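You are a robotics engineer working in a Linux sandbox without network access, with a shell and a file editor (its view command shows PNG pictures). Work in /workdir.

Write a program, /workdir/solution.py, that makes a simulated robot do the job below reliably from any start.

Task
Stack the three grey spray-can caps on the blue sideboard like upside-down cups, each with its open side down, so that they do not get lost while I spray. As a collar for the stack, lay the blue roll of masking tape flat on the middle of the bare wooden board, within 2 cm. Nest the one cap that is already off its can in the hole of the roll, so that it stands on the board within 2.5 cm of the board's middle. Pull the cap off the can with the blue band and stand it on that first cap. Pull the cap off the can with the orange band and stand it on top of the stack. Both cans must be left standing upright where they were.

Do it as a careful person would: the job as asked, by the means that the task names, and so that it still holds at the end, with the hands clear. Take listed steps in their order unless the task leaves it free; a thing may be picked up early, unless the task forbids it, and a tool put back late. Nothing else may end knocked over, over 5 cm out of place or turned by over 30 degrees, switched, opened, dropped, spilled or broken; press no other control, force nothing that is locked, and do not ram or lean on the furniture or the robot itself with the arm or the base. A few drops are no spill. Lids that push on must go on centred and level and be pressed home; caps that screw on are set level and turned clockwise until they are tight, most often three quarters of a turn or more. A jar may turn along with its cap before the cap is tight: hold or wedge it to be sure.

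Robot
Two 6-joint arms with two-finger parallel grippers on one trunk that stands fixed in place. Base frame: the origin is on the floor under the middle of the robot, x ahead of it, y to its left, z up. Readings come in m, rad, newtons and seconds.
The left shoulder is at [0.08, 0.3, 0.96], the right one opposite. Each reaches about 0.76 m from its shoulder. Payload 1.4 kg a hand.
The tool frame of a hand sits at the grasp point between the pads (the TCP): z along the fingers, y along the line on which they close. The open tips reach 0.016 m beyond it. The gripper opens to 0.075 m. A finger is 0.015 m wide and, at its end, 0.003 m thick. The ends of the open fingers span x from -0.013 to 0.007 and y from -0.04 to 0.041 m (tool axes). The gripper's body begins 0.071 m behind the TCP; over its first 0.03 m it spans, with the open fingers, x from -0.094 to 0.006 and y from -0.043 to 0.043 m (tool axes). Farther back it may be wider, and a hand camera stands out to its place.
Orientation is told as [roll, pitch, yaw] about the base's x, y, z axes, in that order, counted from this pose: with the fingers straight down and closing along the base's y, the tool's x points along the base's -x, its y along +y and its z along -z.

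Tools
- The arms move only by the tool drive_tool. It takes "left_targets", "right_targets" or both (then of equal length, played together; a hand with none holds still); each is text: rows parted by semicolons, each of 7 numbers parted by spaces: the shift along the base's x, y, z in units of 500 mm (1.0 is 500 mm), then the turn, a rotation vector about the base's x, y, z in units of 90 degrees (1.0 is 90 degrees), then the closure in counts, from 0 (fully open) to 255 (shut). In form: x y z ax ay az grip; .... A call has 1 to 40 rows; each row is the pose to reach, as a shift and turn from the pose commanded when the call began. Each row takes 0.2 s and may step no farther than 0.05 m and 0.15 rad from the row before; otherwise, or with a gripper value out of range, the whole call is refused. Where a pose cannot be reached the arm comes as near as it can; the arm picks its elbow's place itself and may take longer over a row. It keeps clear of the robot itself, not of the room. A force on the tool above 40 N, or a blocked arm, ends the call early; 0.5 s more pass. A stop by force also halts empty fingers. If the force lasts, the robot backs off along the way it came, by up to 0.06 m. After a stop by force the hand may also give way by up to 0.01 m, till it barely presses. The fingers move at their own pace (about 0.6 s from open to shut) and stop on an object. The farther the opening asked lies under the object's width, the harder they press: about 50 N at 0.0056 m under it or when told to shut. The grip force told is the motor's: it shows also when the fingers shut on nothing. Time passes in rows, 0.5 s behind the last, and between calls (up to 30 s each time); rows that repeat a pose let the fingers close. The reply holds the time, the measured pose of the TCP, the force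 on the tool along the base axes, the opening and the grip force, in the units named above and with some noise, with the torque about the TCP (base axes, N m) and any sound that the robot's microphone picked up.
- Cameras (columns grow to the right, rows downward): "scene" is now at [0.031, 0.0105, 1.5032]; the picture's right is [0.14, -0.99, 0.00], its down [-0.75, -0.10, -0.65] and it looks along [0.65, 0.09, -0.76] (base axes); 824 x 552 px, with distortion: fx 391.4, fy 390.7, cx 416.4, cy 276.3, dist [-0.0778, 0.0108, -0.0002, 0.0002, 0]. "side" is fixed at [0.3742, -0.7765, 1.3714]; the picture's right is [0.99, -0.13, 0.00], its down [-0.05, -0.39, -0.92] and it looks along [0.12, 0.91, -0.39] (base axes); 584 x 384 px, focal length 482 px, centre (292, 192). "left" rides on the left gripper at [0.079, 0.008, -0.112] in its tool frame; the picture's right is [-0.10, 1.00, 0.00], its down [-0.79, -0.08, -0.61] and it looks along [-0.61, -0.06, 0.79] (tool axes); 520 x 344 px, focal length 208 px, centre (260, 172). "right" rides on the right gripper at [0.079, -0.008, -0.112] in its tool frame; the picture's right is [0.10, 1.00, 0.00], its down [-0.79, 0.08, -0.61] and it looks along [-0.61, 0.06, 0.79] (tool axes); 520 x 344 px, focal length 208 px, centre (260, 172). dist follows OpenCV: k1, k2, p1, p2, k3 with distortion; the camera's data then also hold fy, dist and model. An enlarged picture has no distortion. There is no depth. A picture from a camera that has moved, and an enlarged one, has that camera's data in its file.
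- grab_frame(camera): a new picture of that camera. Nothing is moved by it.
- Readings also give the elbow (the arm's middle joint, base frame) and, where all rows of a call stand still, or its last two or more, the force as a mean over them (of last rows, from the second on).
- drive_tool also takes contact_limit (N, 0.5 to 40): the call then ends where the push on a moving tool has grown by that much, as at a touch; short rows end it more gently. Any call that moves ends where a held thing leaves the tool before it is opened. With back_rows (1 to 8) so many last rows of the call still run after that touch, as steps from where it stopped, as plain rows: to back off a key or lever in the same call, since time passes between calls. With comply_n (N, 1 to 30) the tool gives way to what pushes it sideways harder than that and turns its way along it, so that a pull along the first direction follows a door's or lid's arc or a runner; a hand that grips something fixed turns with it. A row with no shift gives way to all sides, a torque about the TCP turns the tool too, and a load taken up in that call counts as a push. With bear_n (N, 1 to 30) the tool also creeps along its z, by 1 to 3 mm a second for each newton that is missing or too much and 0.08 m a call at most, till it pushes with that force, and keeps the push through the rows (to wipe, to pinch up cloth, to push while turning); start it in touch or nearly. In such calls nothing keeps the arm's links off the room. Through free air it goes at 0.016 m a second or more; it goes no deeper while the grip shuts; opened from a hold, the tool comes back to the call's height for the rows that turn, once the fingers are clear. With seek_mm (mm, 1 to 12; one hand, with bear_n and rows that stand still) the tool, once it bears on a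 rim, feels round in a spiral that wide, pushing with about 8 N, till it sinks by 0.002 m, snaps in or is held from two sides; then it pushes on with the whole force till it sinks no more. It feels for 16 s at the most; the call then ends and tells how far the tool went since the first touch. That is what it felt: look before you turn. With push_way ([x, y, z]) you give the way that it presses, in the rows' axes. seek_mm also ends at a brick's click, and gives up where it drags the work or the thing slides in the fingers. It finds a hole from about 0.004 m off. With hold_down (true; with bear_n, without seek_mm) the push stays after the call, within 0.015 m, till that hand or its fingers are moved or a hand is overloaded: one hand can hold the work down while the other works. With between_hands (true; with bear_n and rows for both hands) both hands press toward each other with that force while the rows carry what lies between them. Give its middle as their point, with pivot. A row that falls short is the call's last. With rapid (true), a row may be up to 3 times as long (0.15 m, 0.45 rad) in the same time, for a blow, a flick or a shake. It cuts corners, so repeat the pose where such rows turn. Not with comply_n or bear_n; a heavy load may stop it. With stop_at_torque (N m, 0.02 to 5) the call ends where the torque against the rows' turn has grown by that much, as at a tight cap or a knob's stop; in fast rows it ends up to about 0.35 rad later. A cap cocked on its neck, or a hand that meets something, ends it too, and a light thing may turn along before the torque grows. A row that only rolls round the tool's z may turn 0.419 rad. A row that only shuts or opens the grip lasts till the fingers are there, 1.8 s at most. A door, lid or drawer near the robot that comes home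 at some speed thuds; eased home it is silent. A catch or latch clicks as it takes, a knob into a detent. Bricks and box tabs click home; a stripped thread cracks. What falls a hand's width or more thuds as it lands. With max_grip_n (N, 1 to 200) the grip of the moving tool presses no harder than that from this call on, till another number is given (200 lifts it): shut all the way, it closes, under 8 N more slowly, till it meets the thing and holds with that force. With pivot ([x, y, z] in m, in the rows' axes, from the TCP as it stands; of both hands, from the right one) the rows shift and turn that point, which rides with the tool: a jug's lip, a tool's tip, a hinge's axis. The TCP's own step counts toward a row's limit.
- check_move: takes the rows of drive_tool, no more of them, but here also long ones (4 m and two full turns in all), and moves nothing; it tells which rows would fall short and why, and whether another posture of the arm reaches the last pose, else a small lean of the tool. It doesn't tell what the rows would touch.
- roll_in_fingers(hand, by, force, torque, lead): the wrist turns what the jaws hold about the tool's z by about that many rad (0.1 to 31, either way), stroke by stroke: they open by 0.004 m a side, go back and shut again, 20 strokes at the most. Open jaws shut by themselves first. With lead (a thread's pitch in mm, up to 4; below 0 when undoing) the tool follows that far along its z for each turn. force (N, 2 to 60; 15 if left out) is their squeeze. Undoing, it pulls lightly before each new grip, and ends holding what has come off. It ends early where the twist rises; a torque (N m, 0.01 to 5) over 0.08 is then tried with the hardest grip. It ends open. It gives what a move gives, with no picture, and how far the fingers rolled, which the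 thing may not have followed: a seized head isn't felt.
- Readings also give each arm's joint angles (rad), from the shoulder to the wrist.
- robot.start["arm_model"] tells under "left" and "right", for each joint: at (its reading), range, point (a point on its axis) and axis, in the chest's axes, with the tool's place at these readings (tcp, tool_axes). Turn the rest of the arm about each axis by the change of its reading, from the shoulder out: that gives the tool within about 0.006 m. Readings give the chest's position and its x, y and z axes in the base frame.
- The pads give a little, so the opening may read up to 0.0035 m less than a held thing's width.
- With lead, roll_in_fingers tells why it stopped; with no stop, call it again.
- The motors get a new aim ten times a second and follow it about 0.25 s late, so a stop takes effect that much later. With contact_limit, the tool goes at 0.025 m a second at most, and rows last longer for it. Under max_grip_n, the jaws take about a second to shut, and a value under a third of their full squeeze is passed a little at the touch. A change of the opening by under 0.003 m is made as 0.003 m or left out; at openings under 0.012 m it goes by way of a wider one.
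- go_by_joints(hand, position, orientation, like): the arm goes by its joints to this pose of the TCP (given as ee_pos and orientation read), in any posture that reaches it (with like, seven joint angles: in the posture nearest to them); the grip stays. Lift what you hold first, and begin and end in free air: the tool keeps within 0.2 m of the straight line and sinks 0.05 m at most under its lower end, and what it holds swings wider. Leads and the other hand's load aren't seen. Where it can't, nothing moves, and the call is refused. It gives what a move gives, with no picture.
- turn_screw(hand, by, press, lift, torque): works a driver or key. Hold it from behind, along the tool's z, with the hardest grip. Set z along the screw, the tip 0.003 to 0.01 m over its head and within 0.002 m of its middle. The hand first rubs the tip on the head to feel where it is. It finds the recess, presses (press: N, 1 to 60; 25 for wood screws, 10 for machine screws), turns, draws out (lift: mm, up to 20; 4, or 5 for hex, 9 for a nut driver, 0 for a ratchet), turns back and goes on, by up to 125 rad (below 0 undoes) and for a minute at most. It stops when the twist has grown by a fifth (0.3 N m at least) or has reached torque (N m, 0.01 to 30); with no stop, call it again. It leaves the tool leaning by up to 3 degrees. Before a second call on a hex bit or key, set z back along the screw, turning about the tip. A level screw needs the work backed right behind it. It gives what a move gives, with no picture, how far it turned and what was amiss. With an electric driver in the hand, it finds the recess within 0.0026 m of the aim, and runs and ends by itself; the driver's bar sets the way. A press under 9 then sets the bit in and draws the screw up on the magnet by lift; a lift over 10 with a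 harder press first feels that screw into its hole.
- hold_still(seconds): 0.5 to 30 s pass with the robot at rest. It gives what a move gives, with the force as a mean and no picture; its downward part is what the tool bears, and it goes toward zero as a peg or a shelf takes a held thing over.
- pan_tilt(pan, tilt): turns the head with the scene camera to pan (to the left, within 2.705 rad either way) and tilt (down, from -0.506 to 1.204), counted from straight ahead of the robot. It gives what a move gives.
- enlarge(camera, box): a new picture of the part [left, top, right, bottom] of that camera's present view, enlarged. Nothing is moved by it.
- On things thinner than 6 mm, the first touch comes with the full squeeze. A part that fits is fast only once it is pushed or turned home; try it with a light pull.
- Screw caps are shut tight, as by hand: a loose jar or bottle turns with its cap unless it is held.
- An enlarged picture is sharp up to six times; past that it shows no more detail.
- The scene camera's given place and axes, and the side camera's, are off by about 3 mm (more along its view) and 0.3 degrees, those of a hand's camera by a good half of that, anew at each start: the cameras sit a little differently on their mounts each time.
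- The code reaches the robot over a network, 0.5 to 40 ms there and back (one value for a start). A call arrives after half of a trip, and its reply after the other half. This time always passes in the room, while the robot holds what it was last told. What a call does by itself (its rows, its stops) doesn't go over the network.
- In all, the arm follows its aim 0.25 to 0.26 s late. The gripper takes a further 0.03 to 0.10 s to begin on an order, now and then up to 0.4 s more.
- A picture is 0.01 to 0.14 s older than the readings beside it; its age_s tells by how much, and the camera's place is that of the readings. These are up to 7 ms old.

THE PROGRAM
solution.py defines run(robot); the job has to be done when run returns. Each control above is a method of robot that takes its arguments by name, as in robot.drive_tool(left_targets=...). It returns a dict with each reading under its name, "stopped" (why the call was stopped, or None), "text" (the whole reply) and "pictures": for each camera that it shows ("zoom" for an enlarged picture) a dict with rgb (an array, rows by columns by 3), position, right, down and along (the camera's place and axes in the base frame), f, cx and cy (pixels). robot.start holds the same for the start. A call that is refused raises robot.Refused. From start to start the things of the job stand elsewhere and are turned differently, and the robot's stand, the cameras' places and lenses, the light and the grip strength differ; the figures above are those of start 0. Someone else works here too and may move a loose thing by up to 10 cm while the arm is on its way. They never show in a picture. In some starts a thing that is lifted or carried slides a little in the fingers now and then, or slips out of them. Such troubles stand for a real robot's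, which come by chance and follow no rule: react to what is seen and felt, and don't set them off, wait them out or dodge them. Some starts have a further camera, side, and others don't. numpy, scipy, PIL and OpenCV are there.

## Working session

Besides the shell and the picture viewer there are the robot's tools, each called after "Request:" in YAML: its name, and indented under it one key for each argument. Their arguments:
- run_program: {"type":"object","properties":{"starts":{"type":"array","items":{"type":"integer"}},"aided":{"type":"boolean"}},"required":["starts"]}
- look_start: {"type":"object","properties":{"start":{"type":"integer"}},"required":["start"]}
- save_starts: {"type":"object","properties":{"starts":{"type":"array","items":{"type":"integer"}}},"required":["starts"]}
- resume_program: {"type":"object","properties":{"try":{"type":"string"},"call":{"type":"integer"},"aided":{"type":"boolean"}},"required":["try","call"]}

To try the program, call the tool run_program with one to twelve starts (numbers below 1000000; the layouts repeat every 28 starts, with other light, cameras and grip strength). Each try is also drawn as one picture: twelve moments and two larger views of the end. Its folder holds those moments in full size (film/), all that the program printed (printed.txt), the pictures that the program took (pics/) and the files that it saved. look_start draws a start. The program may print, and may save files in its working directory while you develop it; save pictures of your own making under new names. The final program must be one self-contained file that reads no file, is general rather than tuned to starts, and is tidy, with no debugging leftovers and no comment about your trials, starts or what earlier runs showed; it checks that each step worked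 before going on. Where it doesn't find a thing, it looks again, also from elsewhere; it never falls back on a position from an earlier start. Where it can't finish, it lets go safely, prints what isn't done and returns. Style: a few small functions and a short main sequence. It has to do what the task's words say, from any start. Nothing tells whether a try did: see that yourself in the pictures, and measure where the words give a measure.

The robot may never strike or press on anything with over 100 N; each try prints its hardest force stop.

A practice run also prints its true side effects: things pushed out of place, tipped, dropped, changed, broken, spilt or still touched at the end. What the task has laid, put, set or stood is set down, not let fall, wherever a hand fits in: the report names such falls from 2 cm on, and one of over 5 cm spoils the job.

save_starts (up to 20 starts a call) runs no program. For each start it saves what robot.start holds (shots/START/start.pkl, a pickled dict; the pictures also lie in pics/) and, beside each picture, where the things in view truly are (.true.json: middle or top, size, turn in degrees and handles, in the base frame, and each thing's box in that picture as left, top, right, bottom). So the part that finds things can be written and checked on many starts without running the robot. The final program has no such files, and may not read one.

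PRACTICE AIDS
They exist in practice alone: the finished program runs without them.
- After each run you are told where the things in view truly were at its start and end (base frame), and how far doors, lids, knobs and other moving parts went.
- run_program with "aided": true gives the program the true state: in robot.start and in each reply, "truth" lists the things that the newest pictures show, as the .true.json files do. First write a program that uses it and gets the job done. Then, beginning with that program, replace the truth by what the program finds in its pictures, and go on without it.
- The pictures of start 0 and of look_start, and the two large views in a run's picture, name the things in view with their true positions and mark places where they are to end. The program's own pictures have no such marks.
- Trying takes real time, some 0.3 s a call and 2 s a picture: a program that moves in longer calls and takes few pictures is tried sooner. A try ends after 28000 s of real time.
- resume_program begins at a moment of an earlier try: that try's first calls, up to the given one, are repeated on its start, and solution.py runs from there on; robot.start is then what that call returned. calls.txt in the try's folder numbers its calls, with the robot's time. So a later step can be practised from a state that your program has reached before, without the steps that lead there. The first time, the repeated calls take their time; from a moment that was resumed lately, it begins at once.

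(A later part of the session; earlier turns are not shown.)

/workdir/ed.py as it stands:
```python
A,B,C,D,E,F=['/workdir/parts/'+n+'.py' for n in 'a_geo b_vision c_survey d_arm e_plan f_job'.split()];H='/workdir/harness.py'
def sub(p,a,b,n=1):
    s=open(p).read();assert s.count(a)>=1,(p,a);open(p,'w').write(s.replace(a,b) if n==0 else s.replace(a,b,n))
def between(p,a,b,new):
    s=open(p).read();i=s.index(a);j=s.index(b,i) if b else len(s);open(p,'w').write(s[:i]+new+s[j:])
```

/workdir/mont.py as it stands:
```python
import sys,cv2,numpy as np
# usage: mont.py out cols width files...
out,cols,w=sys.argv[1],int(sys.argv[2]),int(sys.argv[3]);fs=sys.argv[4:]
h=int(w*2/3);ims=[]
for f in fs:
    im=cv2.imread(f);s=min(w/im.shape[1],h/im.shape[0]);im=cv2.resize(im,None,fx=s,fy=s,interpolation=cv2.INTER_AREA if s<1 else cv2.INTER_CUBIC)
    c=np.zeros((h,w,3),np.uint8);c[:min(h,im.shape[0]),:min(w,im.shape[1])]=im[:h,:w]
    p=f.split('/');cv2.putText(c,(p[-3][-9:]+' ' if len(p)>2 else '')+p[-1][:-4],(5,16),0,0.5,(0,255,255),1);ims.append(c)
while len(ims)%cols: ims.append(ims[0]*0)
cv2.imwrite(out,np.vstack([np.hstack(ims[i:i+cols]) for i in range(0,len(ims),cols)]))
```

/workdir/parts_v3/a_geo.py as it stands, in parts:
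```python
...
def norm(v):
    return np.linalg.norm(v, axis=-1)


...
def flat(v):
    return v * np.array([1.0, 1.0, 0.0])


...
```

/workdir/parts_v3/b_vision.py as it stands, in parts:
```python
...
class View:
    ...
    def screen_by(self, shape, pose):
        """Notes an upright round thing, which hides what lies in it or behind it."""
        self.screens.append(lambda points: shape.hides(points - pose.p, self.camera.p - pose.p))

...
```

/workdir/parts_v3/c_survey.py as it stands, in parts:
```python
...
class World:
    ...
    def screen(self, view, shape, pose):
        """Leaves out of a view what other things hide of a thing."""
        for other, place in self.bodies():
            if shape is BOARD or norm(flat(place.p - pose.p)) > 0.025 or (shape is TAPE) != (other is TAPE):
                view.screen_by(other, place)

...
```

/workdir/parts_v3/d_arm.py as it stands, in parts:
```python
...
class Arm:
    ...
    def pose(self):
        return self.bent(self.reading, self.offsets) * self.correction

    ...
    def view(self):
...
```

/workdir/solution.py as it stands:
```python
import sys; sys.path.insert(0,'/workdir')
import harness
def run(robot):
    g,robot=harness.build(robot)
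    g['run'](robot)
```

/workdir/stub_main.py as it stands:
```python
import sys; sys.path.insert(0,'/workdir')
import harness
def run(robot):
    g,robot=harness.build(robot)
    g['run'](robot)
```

View /tmp/m.png

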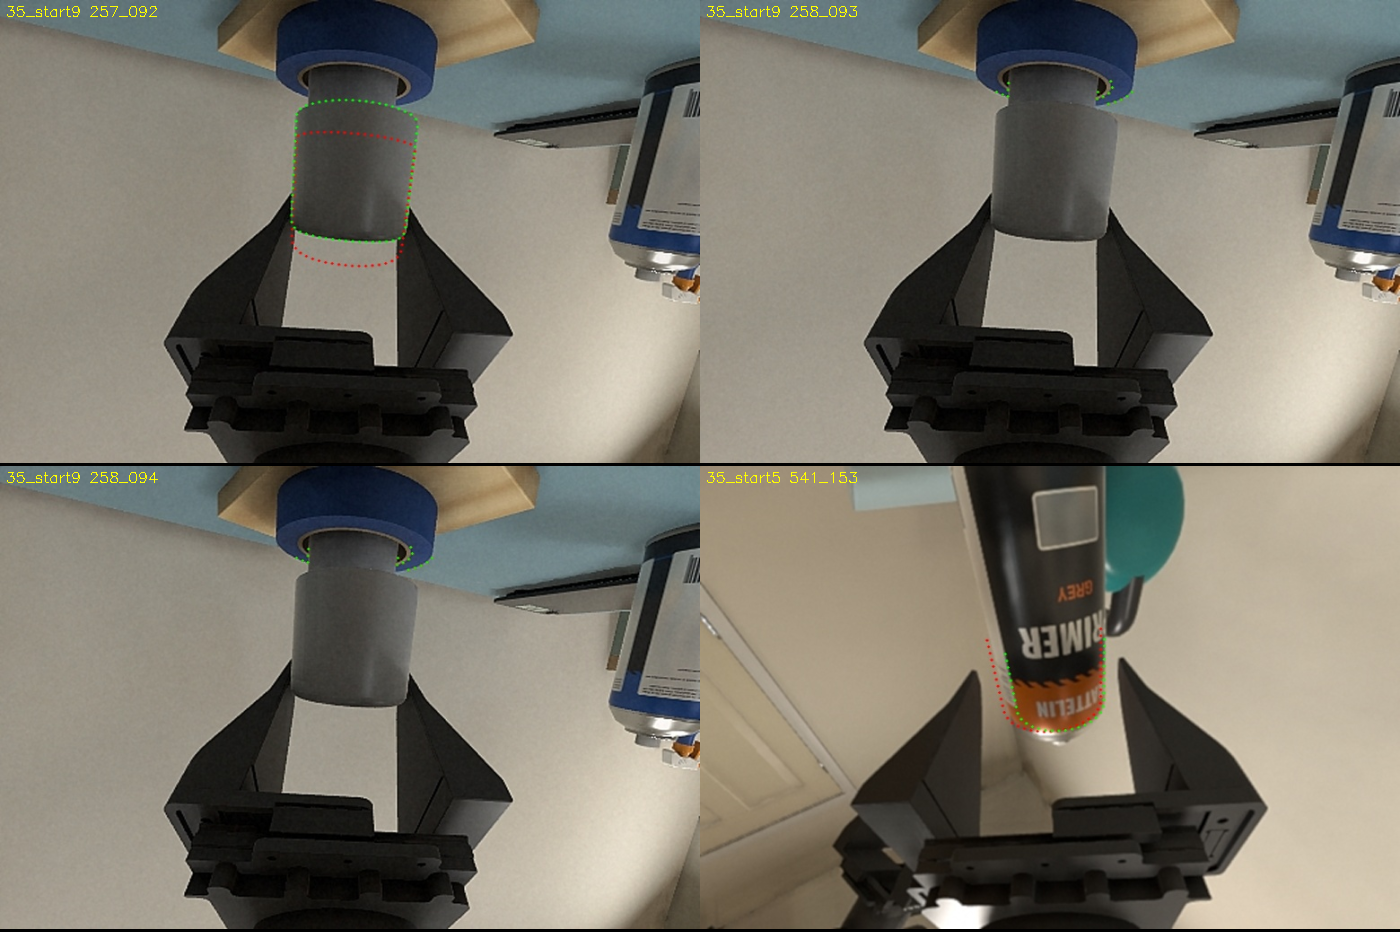

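```bash
cd /workdir && grep 'fit pile' runs/035_start15/log.txt runs/035_start9/log.txt| cut -c1-150; python3 - <<'E'
import re,glob,subprocess
fs=[]
for l in open('/workdir/runs/035_start15/log.txt'):
    if 'fit pile' in l:
        n=int(l.split()[0][1:]);fs+=sorted(glob.glob('/workdir/runs/035_start15/fits/%03d_*.jpg'%n))[:1]
subprocess.run(['python3','/workdir/mont.py','/tmp/m.png','3','480']+fs[:9])
E
```

```text
runs/035_start15/log.txt:#331 410s   fit pile hand [0.6864 0.1028 0.8185] d [2.  4.9 0.5] tilt 0.8 q 0.91
runs/035_start15/log.txt:#334 413s   fit pile hand [0.684  0.1004 0.8185] d [-0.5  2.5  0.5] tilt 0.4 q 0.94
runs/035_start15/log.txt:#337 414s   fit pile hand [0.6844 0.0979 0.8174] d [-0.   0.1 -0.6] tilt 0.4 q 0.89
runs/035_start15/log.txt:#461 580s   fit pile hand [0.6898 0.1046 0.8713] d [5.3 5.1 2.1] tilt 1.2 q 0.89
runs/035_start15/log.txt:#465 583s   fit pile hand [0.6816 0.1021 0.8666] d [-2.9  2.5 -2.6] tilt 2.0 q 1.00
runs/035_start15/log.txt:#474 589s   fit pile hand [0.6842 0.0997 0.8706] d [-0.2  0.1  1.4] tilt 0.0 q 0.94
runs/035_start15/log.txt:#480 592s   fit pile hand [0.6846 0.0989 0.8679] d [ 0.2 -0.6 -1.3] tilt 1.5 q 0.97
runs/035_start15/log.txt:#487 596s   fit pile hand [0.6856 0.0986 0.869 ] d [ 1.1 -1.  -0.2] tilt 0.3 q 0.96
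runs/035_start9/log.txt:#258 315s   fit pile hand [ 0.6306 -0.0549  0.818 ] d [0. 0. 0.] tilt 0.0 q 0.00
runs/035_start9/log.txt:#258 315s   fit pile hand [ 0.6306 -0.0549  0.818 ] d [0. 0. 0.] tilt 0.0 q 0.00
runs/035_start9/log.txt:#326 385s   fit pile hand [ 0.6227 -0.0635  0.8249] d [-6.  -8.6  6.9] tilt 3.1 q 0.55
runs/035_start9/log.txt:#329 387s   fit pile hand [ 0.6383 -0.0438  0.8138] d [ 9.6 11.  -4.2] tilt 2.8 q 0.91
runs/035_start9/log.txt:#332 388s   fit pile hand [ 0.6301 -0.0567  0.8185] d [ 1.4 -1.9  0.5] tilt 0.2 q 0.96
runs/035_start9/log.txt:#336 390s   fit pile hand [ 0.6285 -0.0554  0.8184] d [-0.2 -0.6  0.4] tilt 0.1 q 0.95
runs/035_start9/log.txt:#434 515s   fit pile hand [ 0.6291 -0.0561  0.8709] d [-0.7 -0.   1.7] tilt 0.4 q 0.91
runs/035_start9/log.txt:#438 518s   fit pile hand [ 0.629  -0.0553  0.8693] d [-0.8  0.8  0.1] tilt 1.0 q 0.93
runs/035_start9/log.txt:#446 523s   fit pile hand [ 0.6312 -0.0531  0.8702] d [1.4 3.  1. ] tilt 0.9 q 0.97
runs/035_start9/log.txt:#457 530s   fit pile hand [ 0.6282 -0.059   0.8684] d [-1.6 -2.9 -0.8] tilt 0.6 q 0.93
runs/035_start9/log.txt:#460 531s   fit pile hand [ 0.6293 -0.0557  0.8692] d [-0.5  0.4 -0. ] tilt 0.1 q 0.93
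```

View /tmp/m.png

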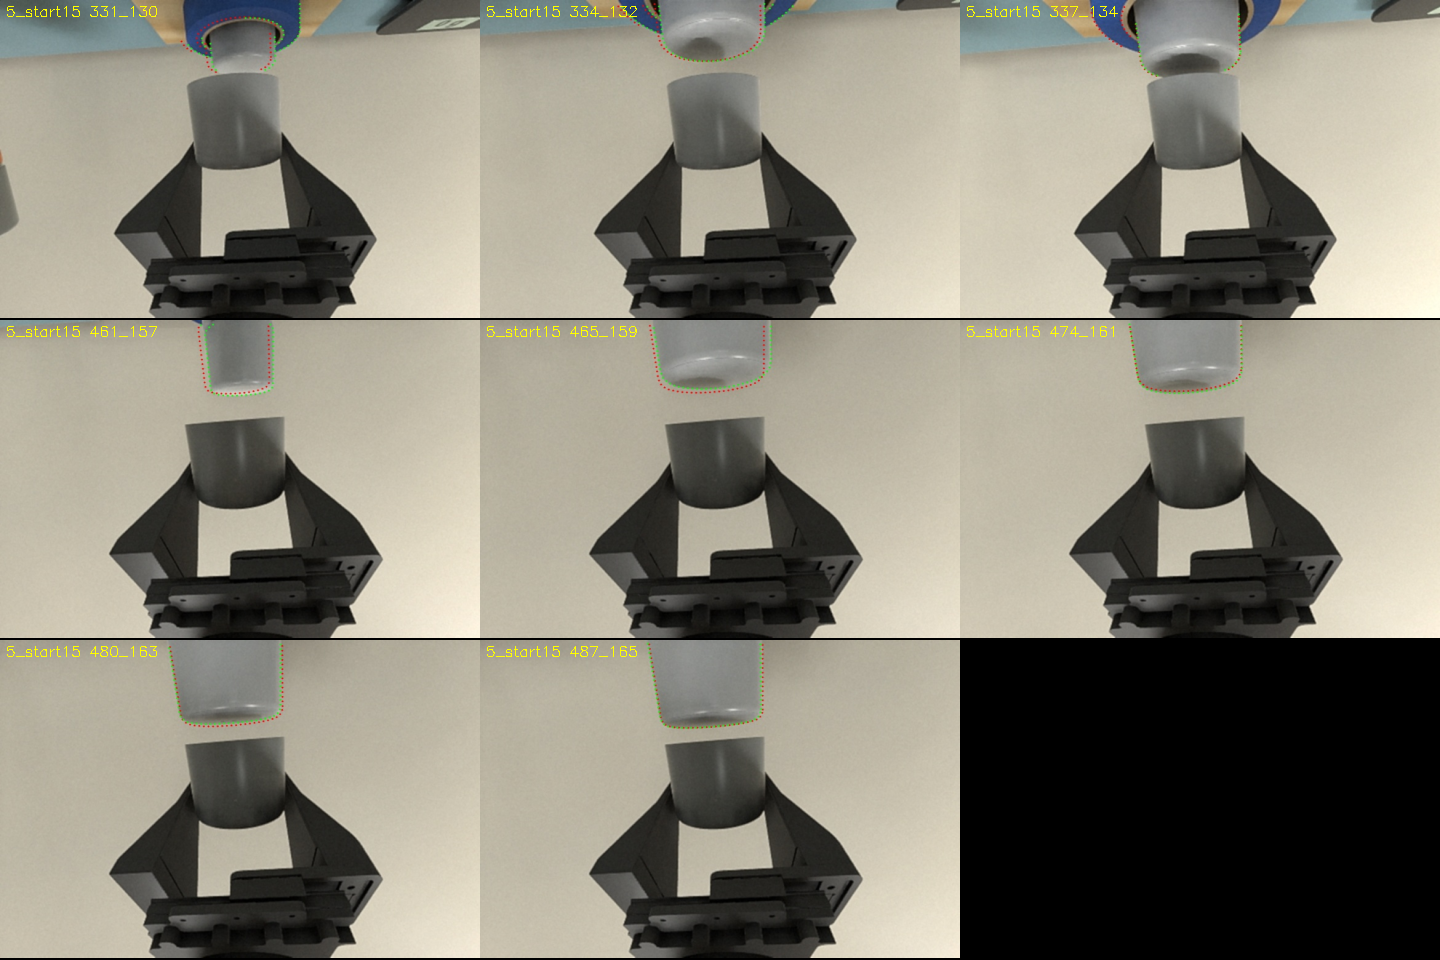

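```bash
cd /workdir && python3 - <<'E'
from ed import *
sub(C,'''            if shape is BOARD or norm(flat(place.p - pose.p)) > 0.025 or (shape is TAPE) != (other is TAPE):
                view.screen_by(other, place)''','''            apart = shape is BOARD or norm(flat(place.p - pose.p)) > 0.025
            if apart or (shape.collar is None and (shape is TAPE) != (other is TAPE)):
                view.screen_by(other, place)''')
E
cp stub_main.py solution.py
```

```text
(no output)
```

Request:
run_program:
  starts: [148,150,154,156,159,162,164,146,153,145,143,147]
  aided: true

```text
start 148: the program ran to its end; ended at 645 s after 504 calls; force stops 0; side effects: none; picture: runs/036_start148/film.png
truly, at the start (base frame, m): masking tape middle [0.446, 0.061, 0.812], turned 180.0 degrees; bare sample board middle [0.683, 0.104, 0.809], turned 57.0 degrees; lid middle [0.46, -0.097, 0.826], turned 90.0 degrees; spray can middle [0.411, 0.205, 0.889], turned 178.0 degrees; lid middle [0.411, 0.205, 0.973], turned 178.0 degrees; spray can middle [0.483, -0.228, 0.889], turned 30.0 degrees; lid middle [0.483, -0.228, 0.973], turned 30.0 degrees; dial middle [0.47, 0.383, 0.848], turned to 0.0 degrees (shut 0.0, open 355.0); kitchen timer middle [0.47, 0.383, 0.817], turned 90.0 degrees; kitchen scale middle [0.66, 0.333, 0.809], turned 90.0 degrees; kitchen scale tare button middle [0.746, 0.388, 0.819], slid to -0.0 (shut 0.0, open 0.002); hand vacuum middle [0.57, -0.521, 0.876], turned 100.0 degrees; top sideboard drawer middle [0.524, -0.15, 0.63], slid to 0.0 (shut 0.0, open 0.308)
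truly, at the end (base frame, m): masking tape middle [0.686, 0.104, 0.83], turned -169.0 degrees; bare sample board middle [0.683, 0.104, 0.809], turned 57.0 degrees; lid middle [0.685, 0.103, 0.844], turned 122.0 degrees; spray can middle [0.412, 0.203, 0.889], turned 180.0 degrees; lid middle [0.684, 0.105, 0.895], turned 54.0 degrees; spray can middle [0.481, -0.229, 0.889], turned 31.0 degrees; lid middle [0.686, 0.104, 0.947], turned 150.0 degrees; hand vacuum power button middle [0.556, -0.442, 0.952], slid to -0.0 (shut 0.0, open 0.002); dial middle [0.47, 0.383, 0.848], turned to 0.0 degrees (shut 0.0, open 355.0); kitchen timer middle [0.47, 0.383, 0.817], turned 90.0 degrees; hand vacuum middle [0.57, -0.521, 0.876], turned 100.0 degrees
truly, parts that move: dial turns from 0 (shut) to 355 (open) degrees: 0 at the start, 0 to 0 on the way, 0 at the end; kitchen scale tare button slides from 0 (shut) to 2 (open) mm: -0 at the start, -0 to -0 on the way, -0 at the end; top sideboard drawer slides from 0 (shut) to 308 (open) mm: 0 at the start, 0 to 0 on the way, 0 at the end; hand vacuum power button slides from 0 (shut) to 2 (open) mm: -0 at the start, -0 to -0 on the way, -0 at the end
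#200 STOP stopped in row 2 (right hand): the arm was blocked; the commanded pose is now the measured one
#200 Setback: stopped in row 2 (right hand): the arm was blocked; the commanded pose is now the measured one.
#504 The caps are stacked in the roll and both cans are in their places.

start 150: the program ran to its end; ended at 710 s after 542 calls; force stops 0; side effects: none; picture: runs/036_start150/film.png
truly, at the start (base frame, m): masking tape middle [0.475, 0.014, 0.812], turned -90.0 degrees; bare sample board middle [0.699, -0.035, 0.809], turned 73.0 degrees; lid middle [0.46, -0.093, 0.826], turned 90.0 degrees; spray can middle [0.417, 0.182, 0.889], turned 137.0 degrees; lid middle [0.417, 0.182, 0.973], turned 137.0 degrees; spray can middle [0.412, -0.185, 0.889], turned 65.0 degrees; lid middle [0.412, -0.185, 0.973], turned 65.0 degrees; dial middle [0.47, 0.387, 0.848], turned to 0.0 degrees (shut 0.0, open 355.0); kitchen timer middle [0.47, 0.387, 0.817], turned 90.0 degrees; kitchen scale middle [0.66, 0.337, 0.809], turned 90.0 degrees; top sideboard drawer middle [0.524, -0.25, 0.63], slid to 0.0 (shut 0.0, open 0.308); hand vacuum middle [0.57, -0.621, 0.876], turned 100.0 degrees; kitchen scale tare button middle [0.746, 0.392, 0.819], slid to -0.0 (shut 0.0, open 0.002)
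truly, at the end (base frame, m): masking tape middle [0.705, -0.028, 0.83], turned -80.0 degrees; bare sample board middle [0.699, -0.035, 0.809], turned 72.0 degrees; lid middle [0.705, -0.031, 0.844], turned 85.0 degrees; spray can middle [0.416, 0.178, 0.889], turned 138.0 degrees; lid middle [0.705, -0.031, 0.895], turned -21.0 degrees; spray can middle [0.408, -0.188, 0.889], turned 65.0 degrees; lid middle [0.709, -0.034, 0.947], turned 165.0 degrees; dial middle [0.47, 0.387, 0.848], turned to 0.0 degrees (shut 0.0, open 355.0); kitchen timer middle [0.47, 0.387, 0.817], turned 90.0 degrees; hand vacuum power button middle [0.556, -0.542, 0.952], slid to -0.0 (shut 0.0, open 0.002); hand vacuum middle [0.57, -0.621, 0.876], turned 100.0 degrees
truly, parts that move: dial turns from 0 (shut) to 355 (open) degrees: 0 at the start, 0 to 0 on the way, 0 at the end; top sideboard drawer slides from 0 (shut) to 308 (open) mm: 0 at the start, 0 to 0 on the way, 0 at the end; kitchen scale tare button slides from 0 (shut) to 2 (open) mm: -0 at the start, -0 to -0 on the way, -0 at the end; hand vacuum power button slides from 0 (shut) to 2 (open) mm: -0 at the start, -0 to -0 on the way, -0 at the end; left sideboard door turns from 0 (shut) to 108 (open) degrees: 0 at the start, 0 to 0 on the way, 0 at the end
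#542 The caps are stacked in the roll and both cans are in their places.

start 154: the program ran to its end; ended at 519 s after 418 calls; force stops 0; side effects: none; picture: runs/036_start154/film.png
truly, at the start (base frame, m): masking tape middle [0.45, 0.189, 0.812], turned -93.0 degrees; bare sample board middle [0.646, 0.048, 0.809], turned -88.0 degrees; lid middle [0.46, 0.046, 0.826], turned 90.0 degrees; spray can middle [0.511, 0.325, 0.889], turned -45.0 degrees; lid middle [0.511, 0.325, 0.973], turned -45.0 degrees; spray can middle [0.498, -0.071, 0.889], turned 170.0 degrees; lid middle [0.498, -0.071, 0.973], turned 170.0 degrees; hand vacuum power button middle [0.556, -0.392, 0.952], slid to -0.0 (shut 0.0, open 0.002); hand vacuum middle [0.57, -0.471, 0.876], turned 100.0 degrees; dial middle [0.47, 0.526, 0.848], turned to 0.0 degrees (shut 0.0, open 355.0); kitchen timer middle [0.47, 0.526, 0.817], turned 90.0 degrees; top sideboard drawer middle [0.524, -0.1, 0.63], slid to 0.0 (shut 0.0, open 0.308); kitchen scale middle [0.66, 0.476, 0.809], turned 90.0 degrees
truly, at the end (base frame, m): masking tape middle [0.648, 0.046, 0.83], turned -121.0 degrees; bare sample board middle [0.646, 0.048, 0.809], turned -88.0 degrees; lid middle [0.649, 0.047, 0.844], turned 99.0 degrees; spray can middle [0.509, 0.318, 0.889], turned -44.0 degrees; lid middle [0.646, 0.043, 0.895], turned 117.0 degrees; spray can middle [0.5, -0.07, 0.889], turned 170.0 degrees; lid middle [0.65, 0.042, 0.947], turned -36.0 degrees; hand vacuum power button middle [0.556, -0.392, 0.952], slid to -0.0 (shut 0.0, open 0.002); dial middle [0.47, 0.526, 0.848], turned to 0.0 degrees (shut 0.0, open 355.0); kitchen timer middle [0.47, 0.526, 0.817],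 turned 90.0 degrees; hand vacuum middle [0.57, -0.471, 0.876], turned 100.0 degrees; kitchen scale middle [0.66, 0.476, 0.809], turned 90.0 degrees
truly, parts that move: hand vacuum power button slides from 0 (shut) to 2 (open) mm: -0 at the start, -0 to -0 on the way, -0 at the end; dial turns from 0 (shut) to 355 (open) degrees: 0 at the start, 0 to 0 on the way, 0 at the end; top sideboard drawer slides from 0 (shut) to 308 (open) mm: 0 at the start, 0 to 0 on the way, 0 at the end; kitchen scale tare button slides from 0 (shut) to 2 (open) mm: -0 at the start, -0 to -0 on the way, -0 at the end; left sideboard door turns from 0 (shut) to 108 (open) degrees: 0 at the start, 0 to 0 on the way, 0 at the end
#418 The caps are stacked in the roll and both cans are in their places.

start 156: the program ran to its end; ended at 499 s after 383 calls; force stops 0; side effects: none; picture: runs/036_start156/film.png
truly, at the start (base frame, m): masking tape middle [0.371, 0.1, 0.812], turned 90.0 degrees; bare sample board middle [0.639, -0.023, 0.809], turned -85.0 degrees; lid middle [0.361, -0.03, 0.826], turned 90.0 degrees; spray can middle [0.389, 0.296, 0.889], turned 156.0 degrees; lid middle [0.389, 0.296, 0.973], turned 156.0 degrees; spray can middle [0.387, -0.172, 0.889], turned -43.0 degrees; lid middle [0.387, -0.172, 0.973], turned -43.0 degrees; dial middle [0.371, 0.45, 0.848], turned to 0.0 degrees (shut 0.0, open 355.0); kitchen timer middle [0.371, 0.45, 0.817], turned 90.0 degrees; kitchen scale middle [0.561, 0.4, 0.809], turned 90.0 degrees; hand vacuum power button middle [0.506, -0.442, 0.952], slid to -0.0 (shut 0.0, open 0.002); hand vacuum middle [0.52, -0.521, 0.876], turned 100.0 degrees; kitchen scale tare button middle [0.647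, 0.455, 0.819], slid to -0.0 (shut 0.0, open 0.002); top sideboard drawer middle [0.474, -0.15, 0.63], slid to 0.0 (shut 0.0, open 0.308)
truly, at the end (base frame, m): masking tape middle [0.644, -0.021, 0.83], turned 71.0 degrees; bare sample board middle [0.639, -0.023, 0.809], turned -85.0 degrees; lid middle [0.642, -0.023, 0.844], turned 109.0 degrees; spray can middle [0.392, 0.29, 0.889], turned 158.0 degrees; lid middle [0.645, -0.023, 0.895], turned -38.0 degrees; spray can middle [0.388, -0.17, 0.889], turned -43.0 degrees; lid middle [0.647, -0.023, 0.947], turned -143.0 degrees; dial middle [0.371, 0.45, 0.848], turned to 0.0 degrees (shut 0.0, open 355.0); hand vacuum power button middle [0.506, -0.442, 0.952], slid to -0.0 (shut 0.0, open 0.002); kitchen timer middle [0.371, 0.45, 0.817], turned 90.0 degrees; hand vacuum middle [0.52, -0.521, 0.876], turned 100.0 degrees; kitchen scale middle [0.561, 0.4, 0.809], turned 90.0 degrees; kitchen scale tare button middle [0.647, 0.455, 0.819], slid to -0.0 (shut 0.0, open 0.002)
truly, parts that move: dial turns from 0 (shut) to 355 (open) degrees: 0 at the start, 0 to 0 on the way, 0 at the end; hand vacuum power button slides from 0 (shut) to 2 (open) mm: -0 at the start, -0 to -0 on the way, -0 at the end; kitchen scale tare button slides from 0 (shut) to 2 (open) mm: -0 at the start, -0 to -0 on the way, -0 at the end; top sideboard drawer slides from 0 (shut) to 308 (open) mm: 0 at the start, 0 to 0 on the way, 0 at the end; left sideboard door turns from 0 (shut) to 108 (open) degrees: 0 at the start, 0 to 0 on the way, 0 at the end
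#383 The caps are stacked in the roll and both cans are in their places.

start 159: the program ran to its end; ended at 530 s after 435 calls; force stops 0; side effects: none; picture: runs/036_start159/film.png
truly, at the start (base frame, m): masking tape middle [0.449, 0.122, 0.812], turned 170.0 degrees; bare sample board middle [0.675, 0.045, 0.809], turned -3.0 degrees; lid middle [0.46, -0.024, 0.826], turned 90.0 degrees; spray can middle [0.625, 0.198, 0.889], turned 167.0 degrees; lid middle [0.625, 0.198, 0.973], turned 167.0 degrees; spray can middle [0.41, -0.174, 0.889], turned 162.0 degrees; lid middle [0.41, -0.174, 0.973], turned 162.0 degrees; hand vacuum power button middle [0.556, -0.342, 0.952], slid to -0.0 (shut 0.0, open 0.002); dial middle [0.47, 0.456, 0.848], turned to 0.0 degrees (shut 0.0, open 355.0); kitchen timer middle [0.47, 0.456, 0.817], turned 90.0 degrees; hand vacuum middle [0.57, -0.421, 0.876], turned 100.0 degrees; kitchen scale middle [0.66, 0.406, 0.809], turned 90.0 degrees; top sideboard drawer middle [0.524, -0.05, 0.63], slid to 0.0 (shut 0.0, open 0.308); kitchen scale tare button middle [0.746, 0.461, 0.819], slid to -0.0 (shut 0.0, open 0.002)
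truly, at the end (base frame, m): masking tape middle [0.677, 0.043, 0.83], turned 154.0 degrees; bare sample board middle [0.675, 0.045, 0.809], turned -3.0 degrees; lid middle [0.677, 0.045, 0.844], turned 105.0 degrees; spray can middle [0.623, 0.197, 0.889], turned 167.0 degrees; lid middle [0.676, 0.043, 0.895], turned 33.0 degrees; spray can middle [0.413, -0.174, 0.889], turned 162.0 degrees; lid middle [0.679, 0.043, 0.947], turned -96.0 degrees; hand vacuum power button middle [0.556, -0.342, 0.952], slid to -0.0 (shut 0.0, open 0.002); dial middle [0.47, 0.456, 0.848], turned to 0.0 degrees (shut 0.0, open 355.0); kitchen timer middle [0.47, 0.456, 0.817], turned 90.0 degrees; hand vacuum middle [0.57, -0.421, 0.876], turned 100.0 degrees
truly, parts that move: hand vacuum power button slides from 0 (shut) to 2 (open) mm: -0 at the start, -0 to -0 on the way, -0 at the end; dial turns from 0 (shut) to 355 (open) degrees: 0 at the start, 0 to 0 on the way, 0 at the end; top sideboard drawer slides from 0 (shut) to 308 (open) mm: 0 at the start, 0 to 0 on the way, 0 at the end; kitchen scale tare button slides from 0 (shut) to 2 (open) mm: -0 at the start, -0 to -0 on the way, -0 at the end
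#435 The caps are stacked in the roll and both cans are in their places.

start 162: the program ran to its end; ended at 508 s after 396 calls; force stops 0; side effects: none; picture: runs/036_start162/film.png
truly, at the start (base frame, m): masking tape middle [0.429, -0.029, 0.812], turned 173.0 degrees; bare sample board middle [0.627, -0.102, 0.809], turned 112.0 degrees; lid middle [0.41, -0.15, 0.826], turned 90.0 degrees; spray can middle [0.431, 0.089, 0.889], turned 95.0 degrees; lid middle [0.431, 0.089, 0.973], turned 95.0 degrees; spray can middle [0.425, -0.238, 0.889], turned 4.0 degrees; lid middle [0.425, -0.238, 0.973], turned 4.0 degrees; dial middle [0.42, 0.33, 0.848], turned to 0.0 degrees (shut 0.0, open 355.0); kitchen timer middle [0.42, 0.33, 0.817], turned 90.0 degrees; hand vacuum power button middle [0.506, -0.442, 0.952], slid to -0.0 (shut 0.0, open 0.002); hand vacuum middle [0.52, -0.521, 0.876], turned 100.0 degrees; kitchen scale middle [0.61, 0.28, 0.809], turned 90.0 degrees; kitchen scale tare button middle [0.696, 0.335, 0.819], slid to -0.0 (shut 0.0, open 0.002); top sideboard drawer middle [0.474, -0.15, 0.63], slid to 0.0 (shut 0.0, open 0.308)
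truly, at the end (base frame, m): masking tape middle [0.631, -0.103, 0.83], turned 143.0 degrees; bare sample board middle [0.627, -0.102, 0.809], turned 112.0 degrees; lid middle [0.629, -0.102, 0.844], turned 130.0 degrees; spray can middle [0.431, 0.087, 0.889], turned 95.0 degrees; lid middle [0.629, -0.102, 0.895], turned -81.0 degrees; spray can middle [0.418, -0.229, 0.889], turned 6.0 degrees; lid middle [0.63, -0.101, 0.947], turned 163.0 degrees; hand vacuum power button middle [0.506, -0.442, 0.952], slid to -0.0 (shut 0.0, open 0.002); dial middle [0.42, 0.33, 0.848], turned to 0.0 degrees (shut 0.0, open 355.0); hand vacuum middle [0.52, -0.521, 0.876], turned 100.0 degrees; kitchen timer middle [0.42, 0.33, 0.817], turned 90.0 degrees; kitchen scale middle [0.61, 0.28, 0.809], turned 90.0 degrees
truly, parts that move: dial turns from 0 (shut) to 355 (open) degrees: 0 at the start, 0 to 0 on the way, 0 at the end; hand vacuum power button slides from 0 (shut) to 2 (open) mm: -0 at the start, -0 to -0 on the way, -0 at the end; kitchen scale tare button slides from 0 (shut) to 2 (open) mm: -0 at the start, -0 to -0 on the way, -0 at the end; top sideboard drawer slides from 0 (shut) to 308 (open) mm: 0 at the start, 0 to 0 on the way, 0 at the end
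#396 The caps are stacked in the roll and both cans are in their places.

start 164: the program ran to its end; ended at 531 s after 427 calls; force stops 0; side effects: none; picture: runs/036_start164/film.png
truly, at the start (base frame, m): masking tape middle [0.491, 0.142, 0.812], turned 115.0 degrees; bare sample board middle [0.698, -0.053, 0.809], turned 68.0 degrees; lid middle [0.46, -0.062, 0.826], turned 90.0 degrees; spray can middle [0.478, 0.286, 0.889], turned -48.0 degrees; lid middle [0.478, 0.286, 0.973], turned -48.0 degrees; spray can middle [0.462, -0.182, 0.889], turned 158.0 degrees; lid middle [0.462, -0.182, 0.973], turned 158.0 degrees; hand vacuum power button middle [0.556, -0.442, 0.952], slid to -0.0 (shut 0.0, open 0.002); hand vacuum middle [0.57, -0.521, 0.876], turned 100.0 degrees; top sideboard drawer middle [0.524, -0.15, 0.63], slid to 0.0 (shut 0.0, open 0.308); kitchen scale middle [0.66, 0.368, 0.809], turned 90.0 degrees
truly, at the end (base frame, m): masking tape middle [0.703, -0.05, 0.83], turned 93.0 degrees; bare sample board middle [0.698, -0.053, 0.809], turned 68.0 degrees; lid middle [0.705, -0.052, 0.844], turned 71.0 degrees; spray can middle [0.478, 0.285, 0.889], turned -48.0 degrees; lid middle [0.706, -0.054, 0.895], turned -168.0 degrees; spray can middle [0.463, -0.183, 0.889], turned 158.0 degrees; lid middle [0.468, -0.001, 0.826], turned -116.0 degrees; dial middle [0.47, 0.418, 0.848], turned to 0.0 degrees (shut 0.0, open 355.0); hand vacuum power button middle [0.556, -0.442, 0.952], slid to -0.0 (shut 0.0, open 0.002); kitchen timer middle [0.47, 0.418, 0.817], turned 90.0 degrees; hand vacuum middle [0.57, -0.521, 0.876], turned 100.0 degrees; kitchen scale middle [0.66, 0.368, 0.809], turned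 90.0 degrees
truly, parts that move: hand vacuum power button slides from 0 (shut) to 2 (open) mm: -0 at the start, -0 to -0 on the way, -0 at the end; top sideboard drawer slides from 0 (shut) to 308 (open) mm: 0 at the start, 0 to 0 on the way, 0 at the end; dial turns from 0 (shut) to 355 (open) degrees: 0 at the start, 0 to 0 on the way, 0 at the end; kitchen scale tare button slides from 0 (shut) to 2 (open) mm: -0 at the start, -0 to -0 on the way, -0 at the end; left sideboard door turns from 0 (shut) to 108 (open) degrees: 0 at the start, 0 to 0 on the way, 0 at the end
#283 Setback: not all caps were found.
#290 Setback: not all caps were found.
#297 Setback: not all caps were found.
#304 Setback: not all caps were found.
#427 The caps are stacked in the roll and both cans are in their places.

start 146: the program ran to its end; ended at 534 s after 449 calls; force stops 0; side effects: none; picture: runs/036_start146/film.png
truly, at the start (base frame, m): masking tape middle [0.423, 0.005, 0.812], turned 85.0 degrees; bare sample board middle [0.691, 0.03, 0.809], turned -8.0 degrees; lid middle [0.46, -0.102, 0.826], turned 90.0 degrees; spray can middle [0.445, 0.166, 0.889], turned 90.0 degrees; lid middle [0.445, 0.166, 0.973], turned 90.0 degrees; spray can middle [0.495, -0.202, 0.889], turned -88.0 degrees; lid middle [0.495, -0.202, 0.973], turned -88.0 degrees; dial middle [0.47, 0.378, 0.848], turned to 0.0 degrees (shut 0.0, open 355.0); kitchen timer middle [0.47, 0.378, 0.817], turned 90.0 degrees; hand vacuum middle [0.57, -0.521, 0.876], turned 100.0 degrees; kitchen scale middle [0.66, 0.328, 0.809], turned 90.0 degrees; top sideboard drawer middle [0.524, -0.15, 0.63], slid to 0.0 (shut 0.0, open 0.308); kitchen scale tare button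 middle [0.746, 0.383, 0.819], slid to -0.0 (shut 0.0, open 0.002)
truly, at the end (base frame, m): masking tape middle [0.693, 0.025, 0.83], turned 93.0 degrees; bare sample board middle [0.691, 0.03, 0.809], turned -8.0 degrees; lid middle [0.694, 0.025, 0.844], turned 127.0 degrees; spray can middle [0.445, 0.168, 0.889], turned 93.0 degrees; lid middle [0.693, 0.022, 0.895], turned 7.0 degrees; spray can middle [0.496, -0.199, 0.889], turned -87.0 degrees; lid middle [0.695, 0.021, 0.947], turned 89.0 degrees; hand vacuum power button middle [0.556, -0.442, 0.952], slid to -0.0 (shut 0.0, open 0.002); dial middle [0.47, 0.378, 0.848], turned to 0.0 degrees (shut 0.0, open 355.0); kitchen timer middle [0.47, 0.378, 0.817], turned 90.0 degrees; hand vacuum middle [0.57, -0.521, 0.876], turned 100.0 degrees
truly, parts that move: dial turns from 0 (shut) to 355 (open) degrees: 0 at the start, 0 to 0 on the way, 0 at the end; top sideboard drawer slides from 0 (shut) to 308 (open) mm: 0 at the start, 0 to 0 on the way, 0 at the end; kitchen scale tare button slides from 0 (shut) to 2 (open) mm: -0 at the start, -0 to -0 on the way, -0 at the end; hand vacuum power button slides from 0 (shut) to 2 (open) mm: -0 at the start, -0 to -0 on the way, -0 at the end
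#449 The caps are stacked in the roll and both cans are in their places.

start 153: the program ran to its end; ended at 570 s after 481 calls; force stops 0; side effects: none; picture: runs/036_start153/film.png
truly, at the start (base frame, m): masking tape middle [0.463, 0.042, 0.812], turned 106.0 degrees; bare sample board middle [0.699, -0.045, 0.809], turned -71.0 degrees; lid middle [0.46, -0.076, 0.826], turned 90.0 degrees; spray can middle [0.494, 0.275, 0.889], turned 101.0 degrees; lid middle [0.494, 0.275, 0.973], turned 101.0 degrees; spray can middle [0.517, -0.191, 0.889], turned -38.0 degrees; lid middle [0.517, -0.191, 0.973], turned -38.0 degrees; hand vacuum middle [0.57, -0.521, 0.876], turned 100.0 degrees; top sideboard drawer middle [0.524, -0.15, 0.63], slid to 0.0 (shut 0.0, open 0.308); kitchen scale middle [0.66, 0.354, 0.809], turned 90.0 degrees
truly, at the end (base frame, m): masking tape middle [0.701, -0.041, 0.83], turned 103.0 degrees; bare sample board middle [0.699, -0.045, 0.809], turned -71.0 degrees; lid middle [0.697, -0.044, 0.844], turned 75.0 degrees; spray can middle [0.492, 0.267, 0.889], turned 92.0 degrees; lid middle [0.694, -0.041, 0.895], turned -72.0 degrees; spray can middle [0.517, -0.186, 0.889], turned -37.0 degrees; lid middle [0.694, -0.043, 0.947], turned 109.0 degrees; hand vacuum power button middle [0.556, -0.442, 0.952], slid to -0.0 (shut 0.0, open 0.002); dial middle [0.47, 0.404, 0.848], turned to 0.0 degrees (shut 0.0, open 355.0); kitchen timer middle [0.47, 0.404, 0.817], turned 90.0 degrees; hand vacuum middle [0.57, -0.521, 0.876], turned 100.0 degrees
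truly, parts that move: top sideboard drawer slides from 0 (shut) to 308 (open) mm: 0 at the start, 0 to 0 on the way, 0 at the end; hand vacuum power button slides from 0 (shut) to 2 (open) mm: -0 at the start, -0 to -0 on the way, -0 at the end; dial turns from 0 (shut) to 355 (open) degrees: 0 at the start, 0 to 0 on the way, 0 at the end; kitchen scale tare button slides from 0 (shut) to 2 (open) mm: -0 at the start, -0 to -0 on the way, -0 at the end
#481 The caps are stacked in the roll and both cans are in their places.

start 145: the program ran to its end; ended at 737 s after 604 calls; force stops 0; side effects: none; picture: runs/036_start145/film.png
truly, at the start (base frame, m): masking tape middle [0.445, 0.148, 0.812], turned 115.0 degrees; bare sample board middle [0.731, -0.073, 0.809], turned 101.0 degrees; lid middle [0.503, -0.03, 0.826], turned 90.0 degrees; spray can middle [0.472, 0.29, 0.889], turned 139.0 degrees; lid middle [0.472, 0.29, 0.973], turned 139.0 degrees; spray can middle [0.527, -0.163, 0.889], turned -160.0 degrees; lid middle [0.527, -0.163, 0.973], turned -160.0 degrees; hand vacuum middle [0.57, -0.521, 0.876], turned 100.0 degrees; dial middle [0.513, 0.45, 0.848], turned to 0.0 degrees (shut 0.0, open 355.0); kitchen timer middle [0.513, 0.45, 0.817], turned 90.0 degrees; top sideboard drawer middle [0.524, -0.15, 0.63], slid to 0.0 (shut 0.0, open 0.308); kitchen scale middle [0.703, 0.4, 0.809], turned 90.0 degrees
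truly, at the end (base frame, m): masking tape middle [0.736, -0.076, 0.83], turned 59.0 degrees; bare sample board middle [0.731, -0.073, 0.809], turned 101.0 degrees; lid middle [0.737, -0.076, 0.844], turned 77.0 degrees; spray can middle [0.472, 0.287, 0.889], turned 139.0 degrees; lid middle [0.736, -0.076, 0.895], turned -42.0 degrees; spray can middle [0.527, -0.164, 0.889], turned -164.0 degrees; lid middle [0.738, -0.075, 0.947], turned 96.0 degrees; hand vacuum power button middle [0.556, -0.442, 0.952], slid to -0.0 (shut 0.0, open 0.002); dial middle [0.513, 0.45, 0.848], turned to 0.0 degrees (shut 0.0, open 355.0); kitchen timer middle [0.513, 0.45, 0.817], turned 90.0 degrees; hand vacuum middle [0.57, -0.521, 0.876], turned 100.0 degrees
truly, parts that move: dial turns from 0 (shut) to 355 (open) degrees: 0 at the start, 0 to 0 on the way, 0 at the end; top sideboard drawer slides from 0 (shut) to 308 (open) mm: 0 at the start, 0 to 0 on the way, 0 at the end; hand vacuum power button slides from 0 (shut) to 2 (open) mm: -0 at the start, -0 to -0 on the way, -0 at the end; left sideboard door turns from 0 (shut) to 108 (open) degrees: 0 at the start, 0 to 0 on the way, 0 at the end; kitchen scale tare button slides from 0 (shut) to 2 (open) mm: -0 at the start, -0 to -0 on the way, -0 at the end
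#604 The caps are stacked in the roll and both cans are in their places.

start 143: the program ran to its end; ended at 578 s after 485 calls; force stops 0; side effects: none; picture: runs/036_start143/film.png
truly, at the start (base frame, m): masking tape middle [0.446, 0.001, 0.812], turned -87.0 degrees; bare sample board middle [0.645, 0.033, 0.809], turned 106.0 degrees; lid middle [0.46, -0.126, 0.826], turned 90.0 degrees; spray can middle [0.449, 0.131, 0.889], turned 142.0 degrees; lid middle [0.449, 0.131, 0.973], turned 142.0 degrees; spray can middle [0.511, -0.205, 0.889], turned 91.0 degrees; lid middle [0.511, -0.205, 0.973], turned 91.0 degrees; dial middle [0.47, 0.354, 0.848], turned to 0.0 degrees (shut 0.0, open 355.0); kitchen timer middle [0.47, 0.354, 0.817], turned 90.0 degrees; hand vacuum power button middle [0.556, -0.442, 0.952], slid to -0.0 (shut 0.0, open 0.002); hand vacuum middle [0.57, -0.521, 0.876], turned 100.0 degrees; kitchen scale middle [0.66, 0.304, 0.809], turned 90.0 degrees; top sideboard drawer middle [0.524, -0.15, 0.63], slid to 0.0 (shut 0.0, open 0.308); kitchen scale tare button middle [0.746, 0.359, 0.819], slid to -0.0 (shut 0.0, open 0.002)
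truly, at the end (base frame, m): masking tape middle [0.647, 0.033, 0.83], turned -75.0 degrees; bare sample board middle [0.645, 0.033, 0.809], turned 106.0 degrees; lid middle [0.647, 0.033, 0.844], turned 121.0 degrees; spray can middle [0.439, 0.135, 0.889], turned 125.0 degrees; lid middle [0.646, 0.033, 0.895], turned -9.0 degrees; spray can middle [0.509, -0.203, 0.889], turned 91.0 degrees; lid middle [0.649, 0.033, 0.947], turned -80.0 degrees; hand vacuum power button middle [0.556, -0.442, 0.952], slid to -0.0 (shut 0.0, open 0.002); dial middle [0.47, 0.354, 0.848], turned to 0.0 degrees (shut 0.0, open 355.0); kitchen timer middle [0.47, 0.354, 0.817], turned 90.0 degrees; hand vacuum middle [0.57, -0.521, 0.876], turned 100.0 degrees
truly, parts that move: dial turns from 0 (shut) to 355 (open) degrees: 0 at the start, 0 to 0 on the way, 0 at the end; hand vacuum power button slides from 0 (shut) to 2 (open) mm: -0 at the start, -0 to -0 on the way, -0 at the end; top sideboard drawer slides from 0 (shut) to 308 (open) mm: 0 at the start, 0 to 0 on the way, 0 at the end; kitchen scale tare button slides from 0 (shut) to 2 (open) mm: -0 at the start, -0 to -0 on the way, -0 at the end
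#199 Setback: the can has slid in the fingers.
#485 The caps are stacked in the roll and both cans are in their places.

start 147: the program ran to its end; ended at 549 s after 435 calls; force stops 0; side effects: none; picture: runs/036_start147/film.png
truly, at the start (base frame, m): masking tape middle [0.392, 0.026, 0.812], turned -177.0 degrees; bare sample board middle [0.619, 0.082, 0.809], turned 80.0 degrees; lid middle [0.41, -0.078, 0.826], turned 90.0 degrees; spray can middle [0.389, 0.293, 0.889], turned -77.0 degrees; lid middle [0.389, 0.293, 0.973], turned -77.0 degrees; spray can middle [0.517, -0.133, 0.889], turned -66.0 degrees; lid middle [0.517, -0.133, 0.973], turned -66.0 degrees; dial middle [0.42, 0.402, 0.848], turned to 0.0 degrees (shut 0.0, open 355.0); kitchen timer middle [0.42, 0.402, 0.817], turned 90.0 degrees; hand vacuum middle [0.52, -0.471, 0.876], turned 100.0 degrees; kitchen scale middle [0.61, 0.352, 0.809], turned 90.0 degrees; kitchen scale tare button middle [0.696, 0.407, 0.819], slid to -0.0 (shut 0.0, open 0.002); top sideboard drawer middle [0.474, -0.1, 0.63], slid to 0.0 (shut 0.0, open 0.308)
truly, at the end (base frame, m): masking tape middle [0.623, 0.08, 0.83], turned -157.0 degrees; bare sample board middle [0.619, 0.082, 0.809], turned 80.0 degrees; lid middle [0.622, 0.081, 0.844], turned 116.0 degrees; spray can middle [0.389, 0.288, 0.889], turned -78.0 degrees; lid middle [0.621, 0.08, 0.895], turned 111.0 degrees; spray can middle [0.516, -0.134, 0.889], turned -66.0 degrees; lid middle [0.621, 0.079, 0.947], turned 106.0 degrees; hand vacuum power button middle [0.506, -0.392, 0.952], slid to -0.0 (shut 0.0, open 0.002); dial middle [0.42, 0.402, 0.848], turned to 0.0 degrees (shut 0.0, open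 355.0); kitchen timer middle [0.42, 0.402, 0.817], turned 90.0 degrees; hand vacuum middle [0.52, -0.471, 0.876], turned 100.0 degrees; kitchen scale middle [0.61, 0.352, 0.809], turned 90.0 degrees
truly, parts that move: dial turns from 0 (shut) to 355 (open) degrees: 0 at the start, 0 to 0 on the way, 0 at the end; kitchen scale tare button slides from 0 (shut) to 2 (open) mm: -0 at the start, -0 to -0 on the way, -0 at the end; top sideboard drawer slides from 0 (shut) to 308 (open) mm: 0 at the start, 0 to 0 on the way, 0 at the end; hand vacuum power button slides from 0 (shut) to 2 (open) mm: -0 at the start, -0 to -0 on the way, -0 at the end
#156 STOP stopped in row 2 (right hand): the arm was blocked; the commanded pose is now the measured one
#156 Setback: stopped in row 2 (right hand): the arm was blocked; the commanded pose is now the measured one.
#435 The caps are stacked in the roll and both cans are in their places.
```

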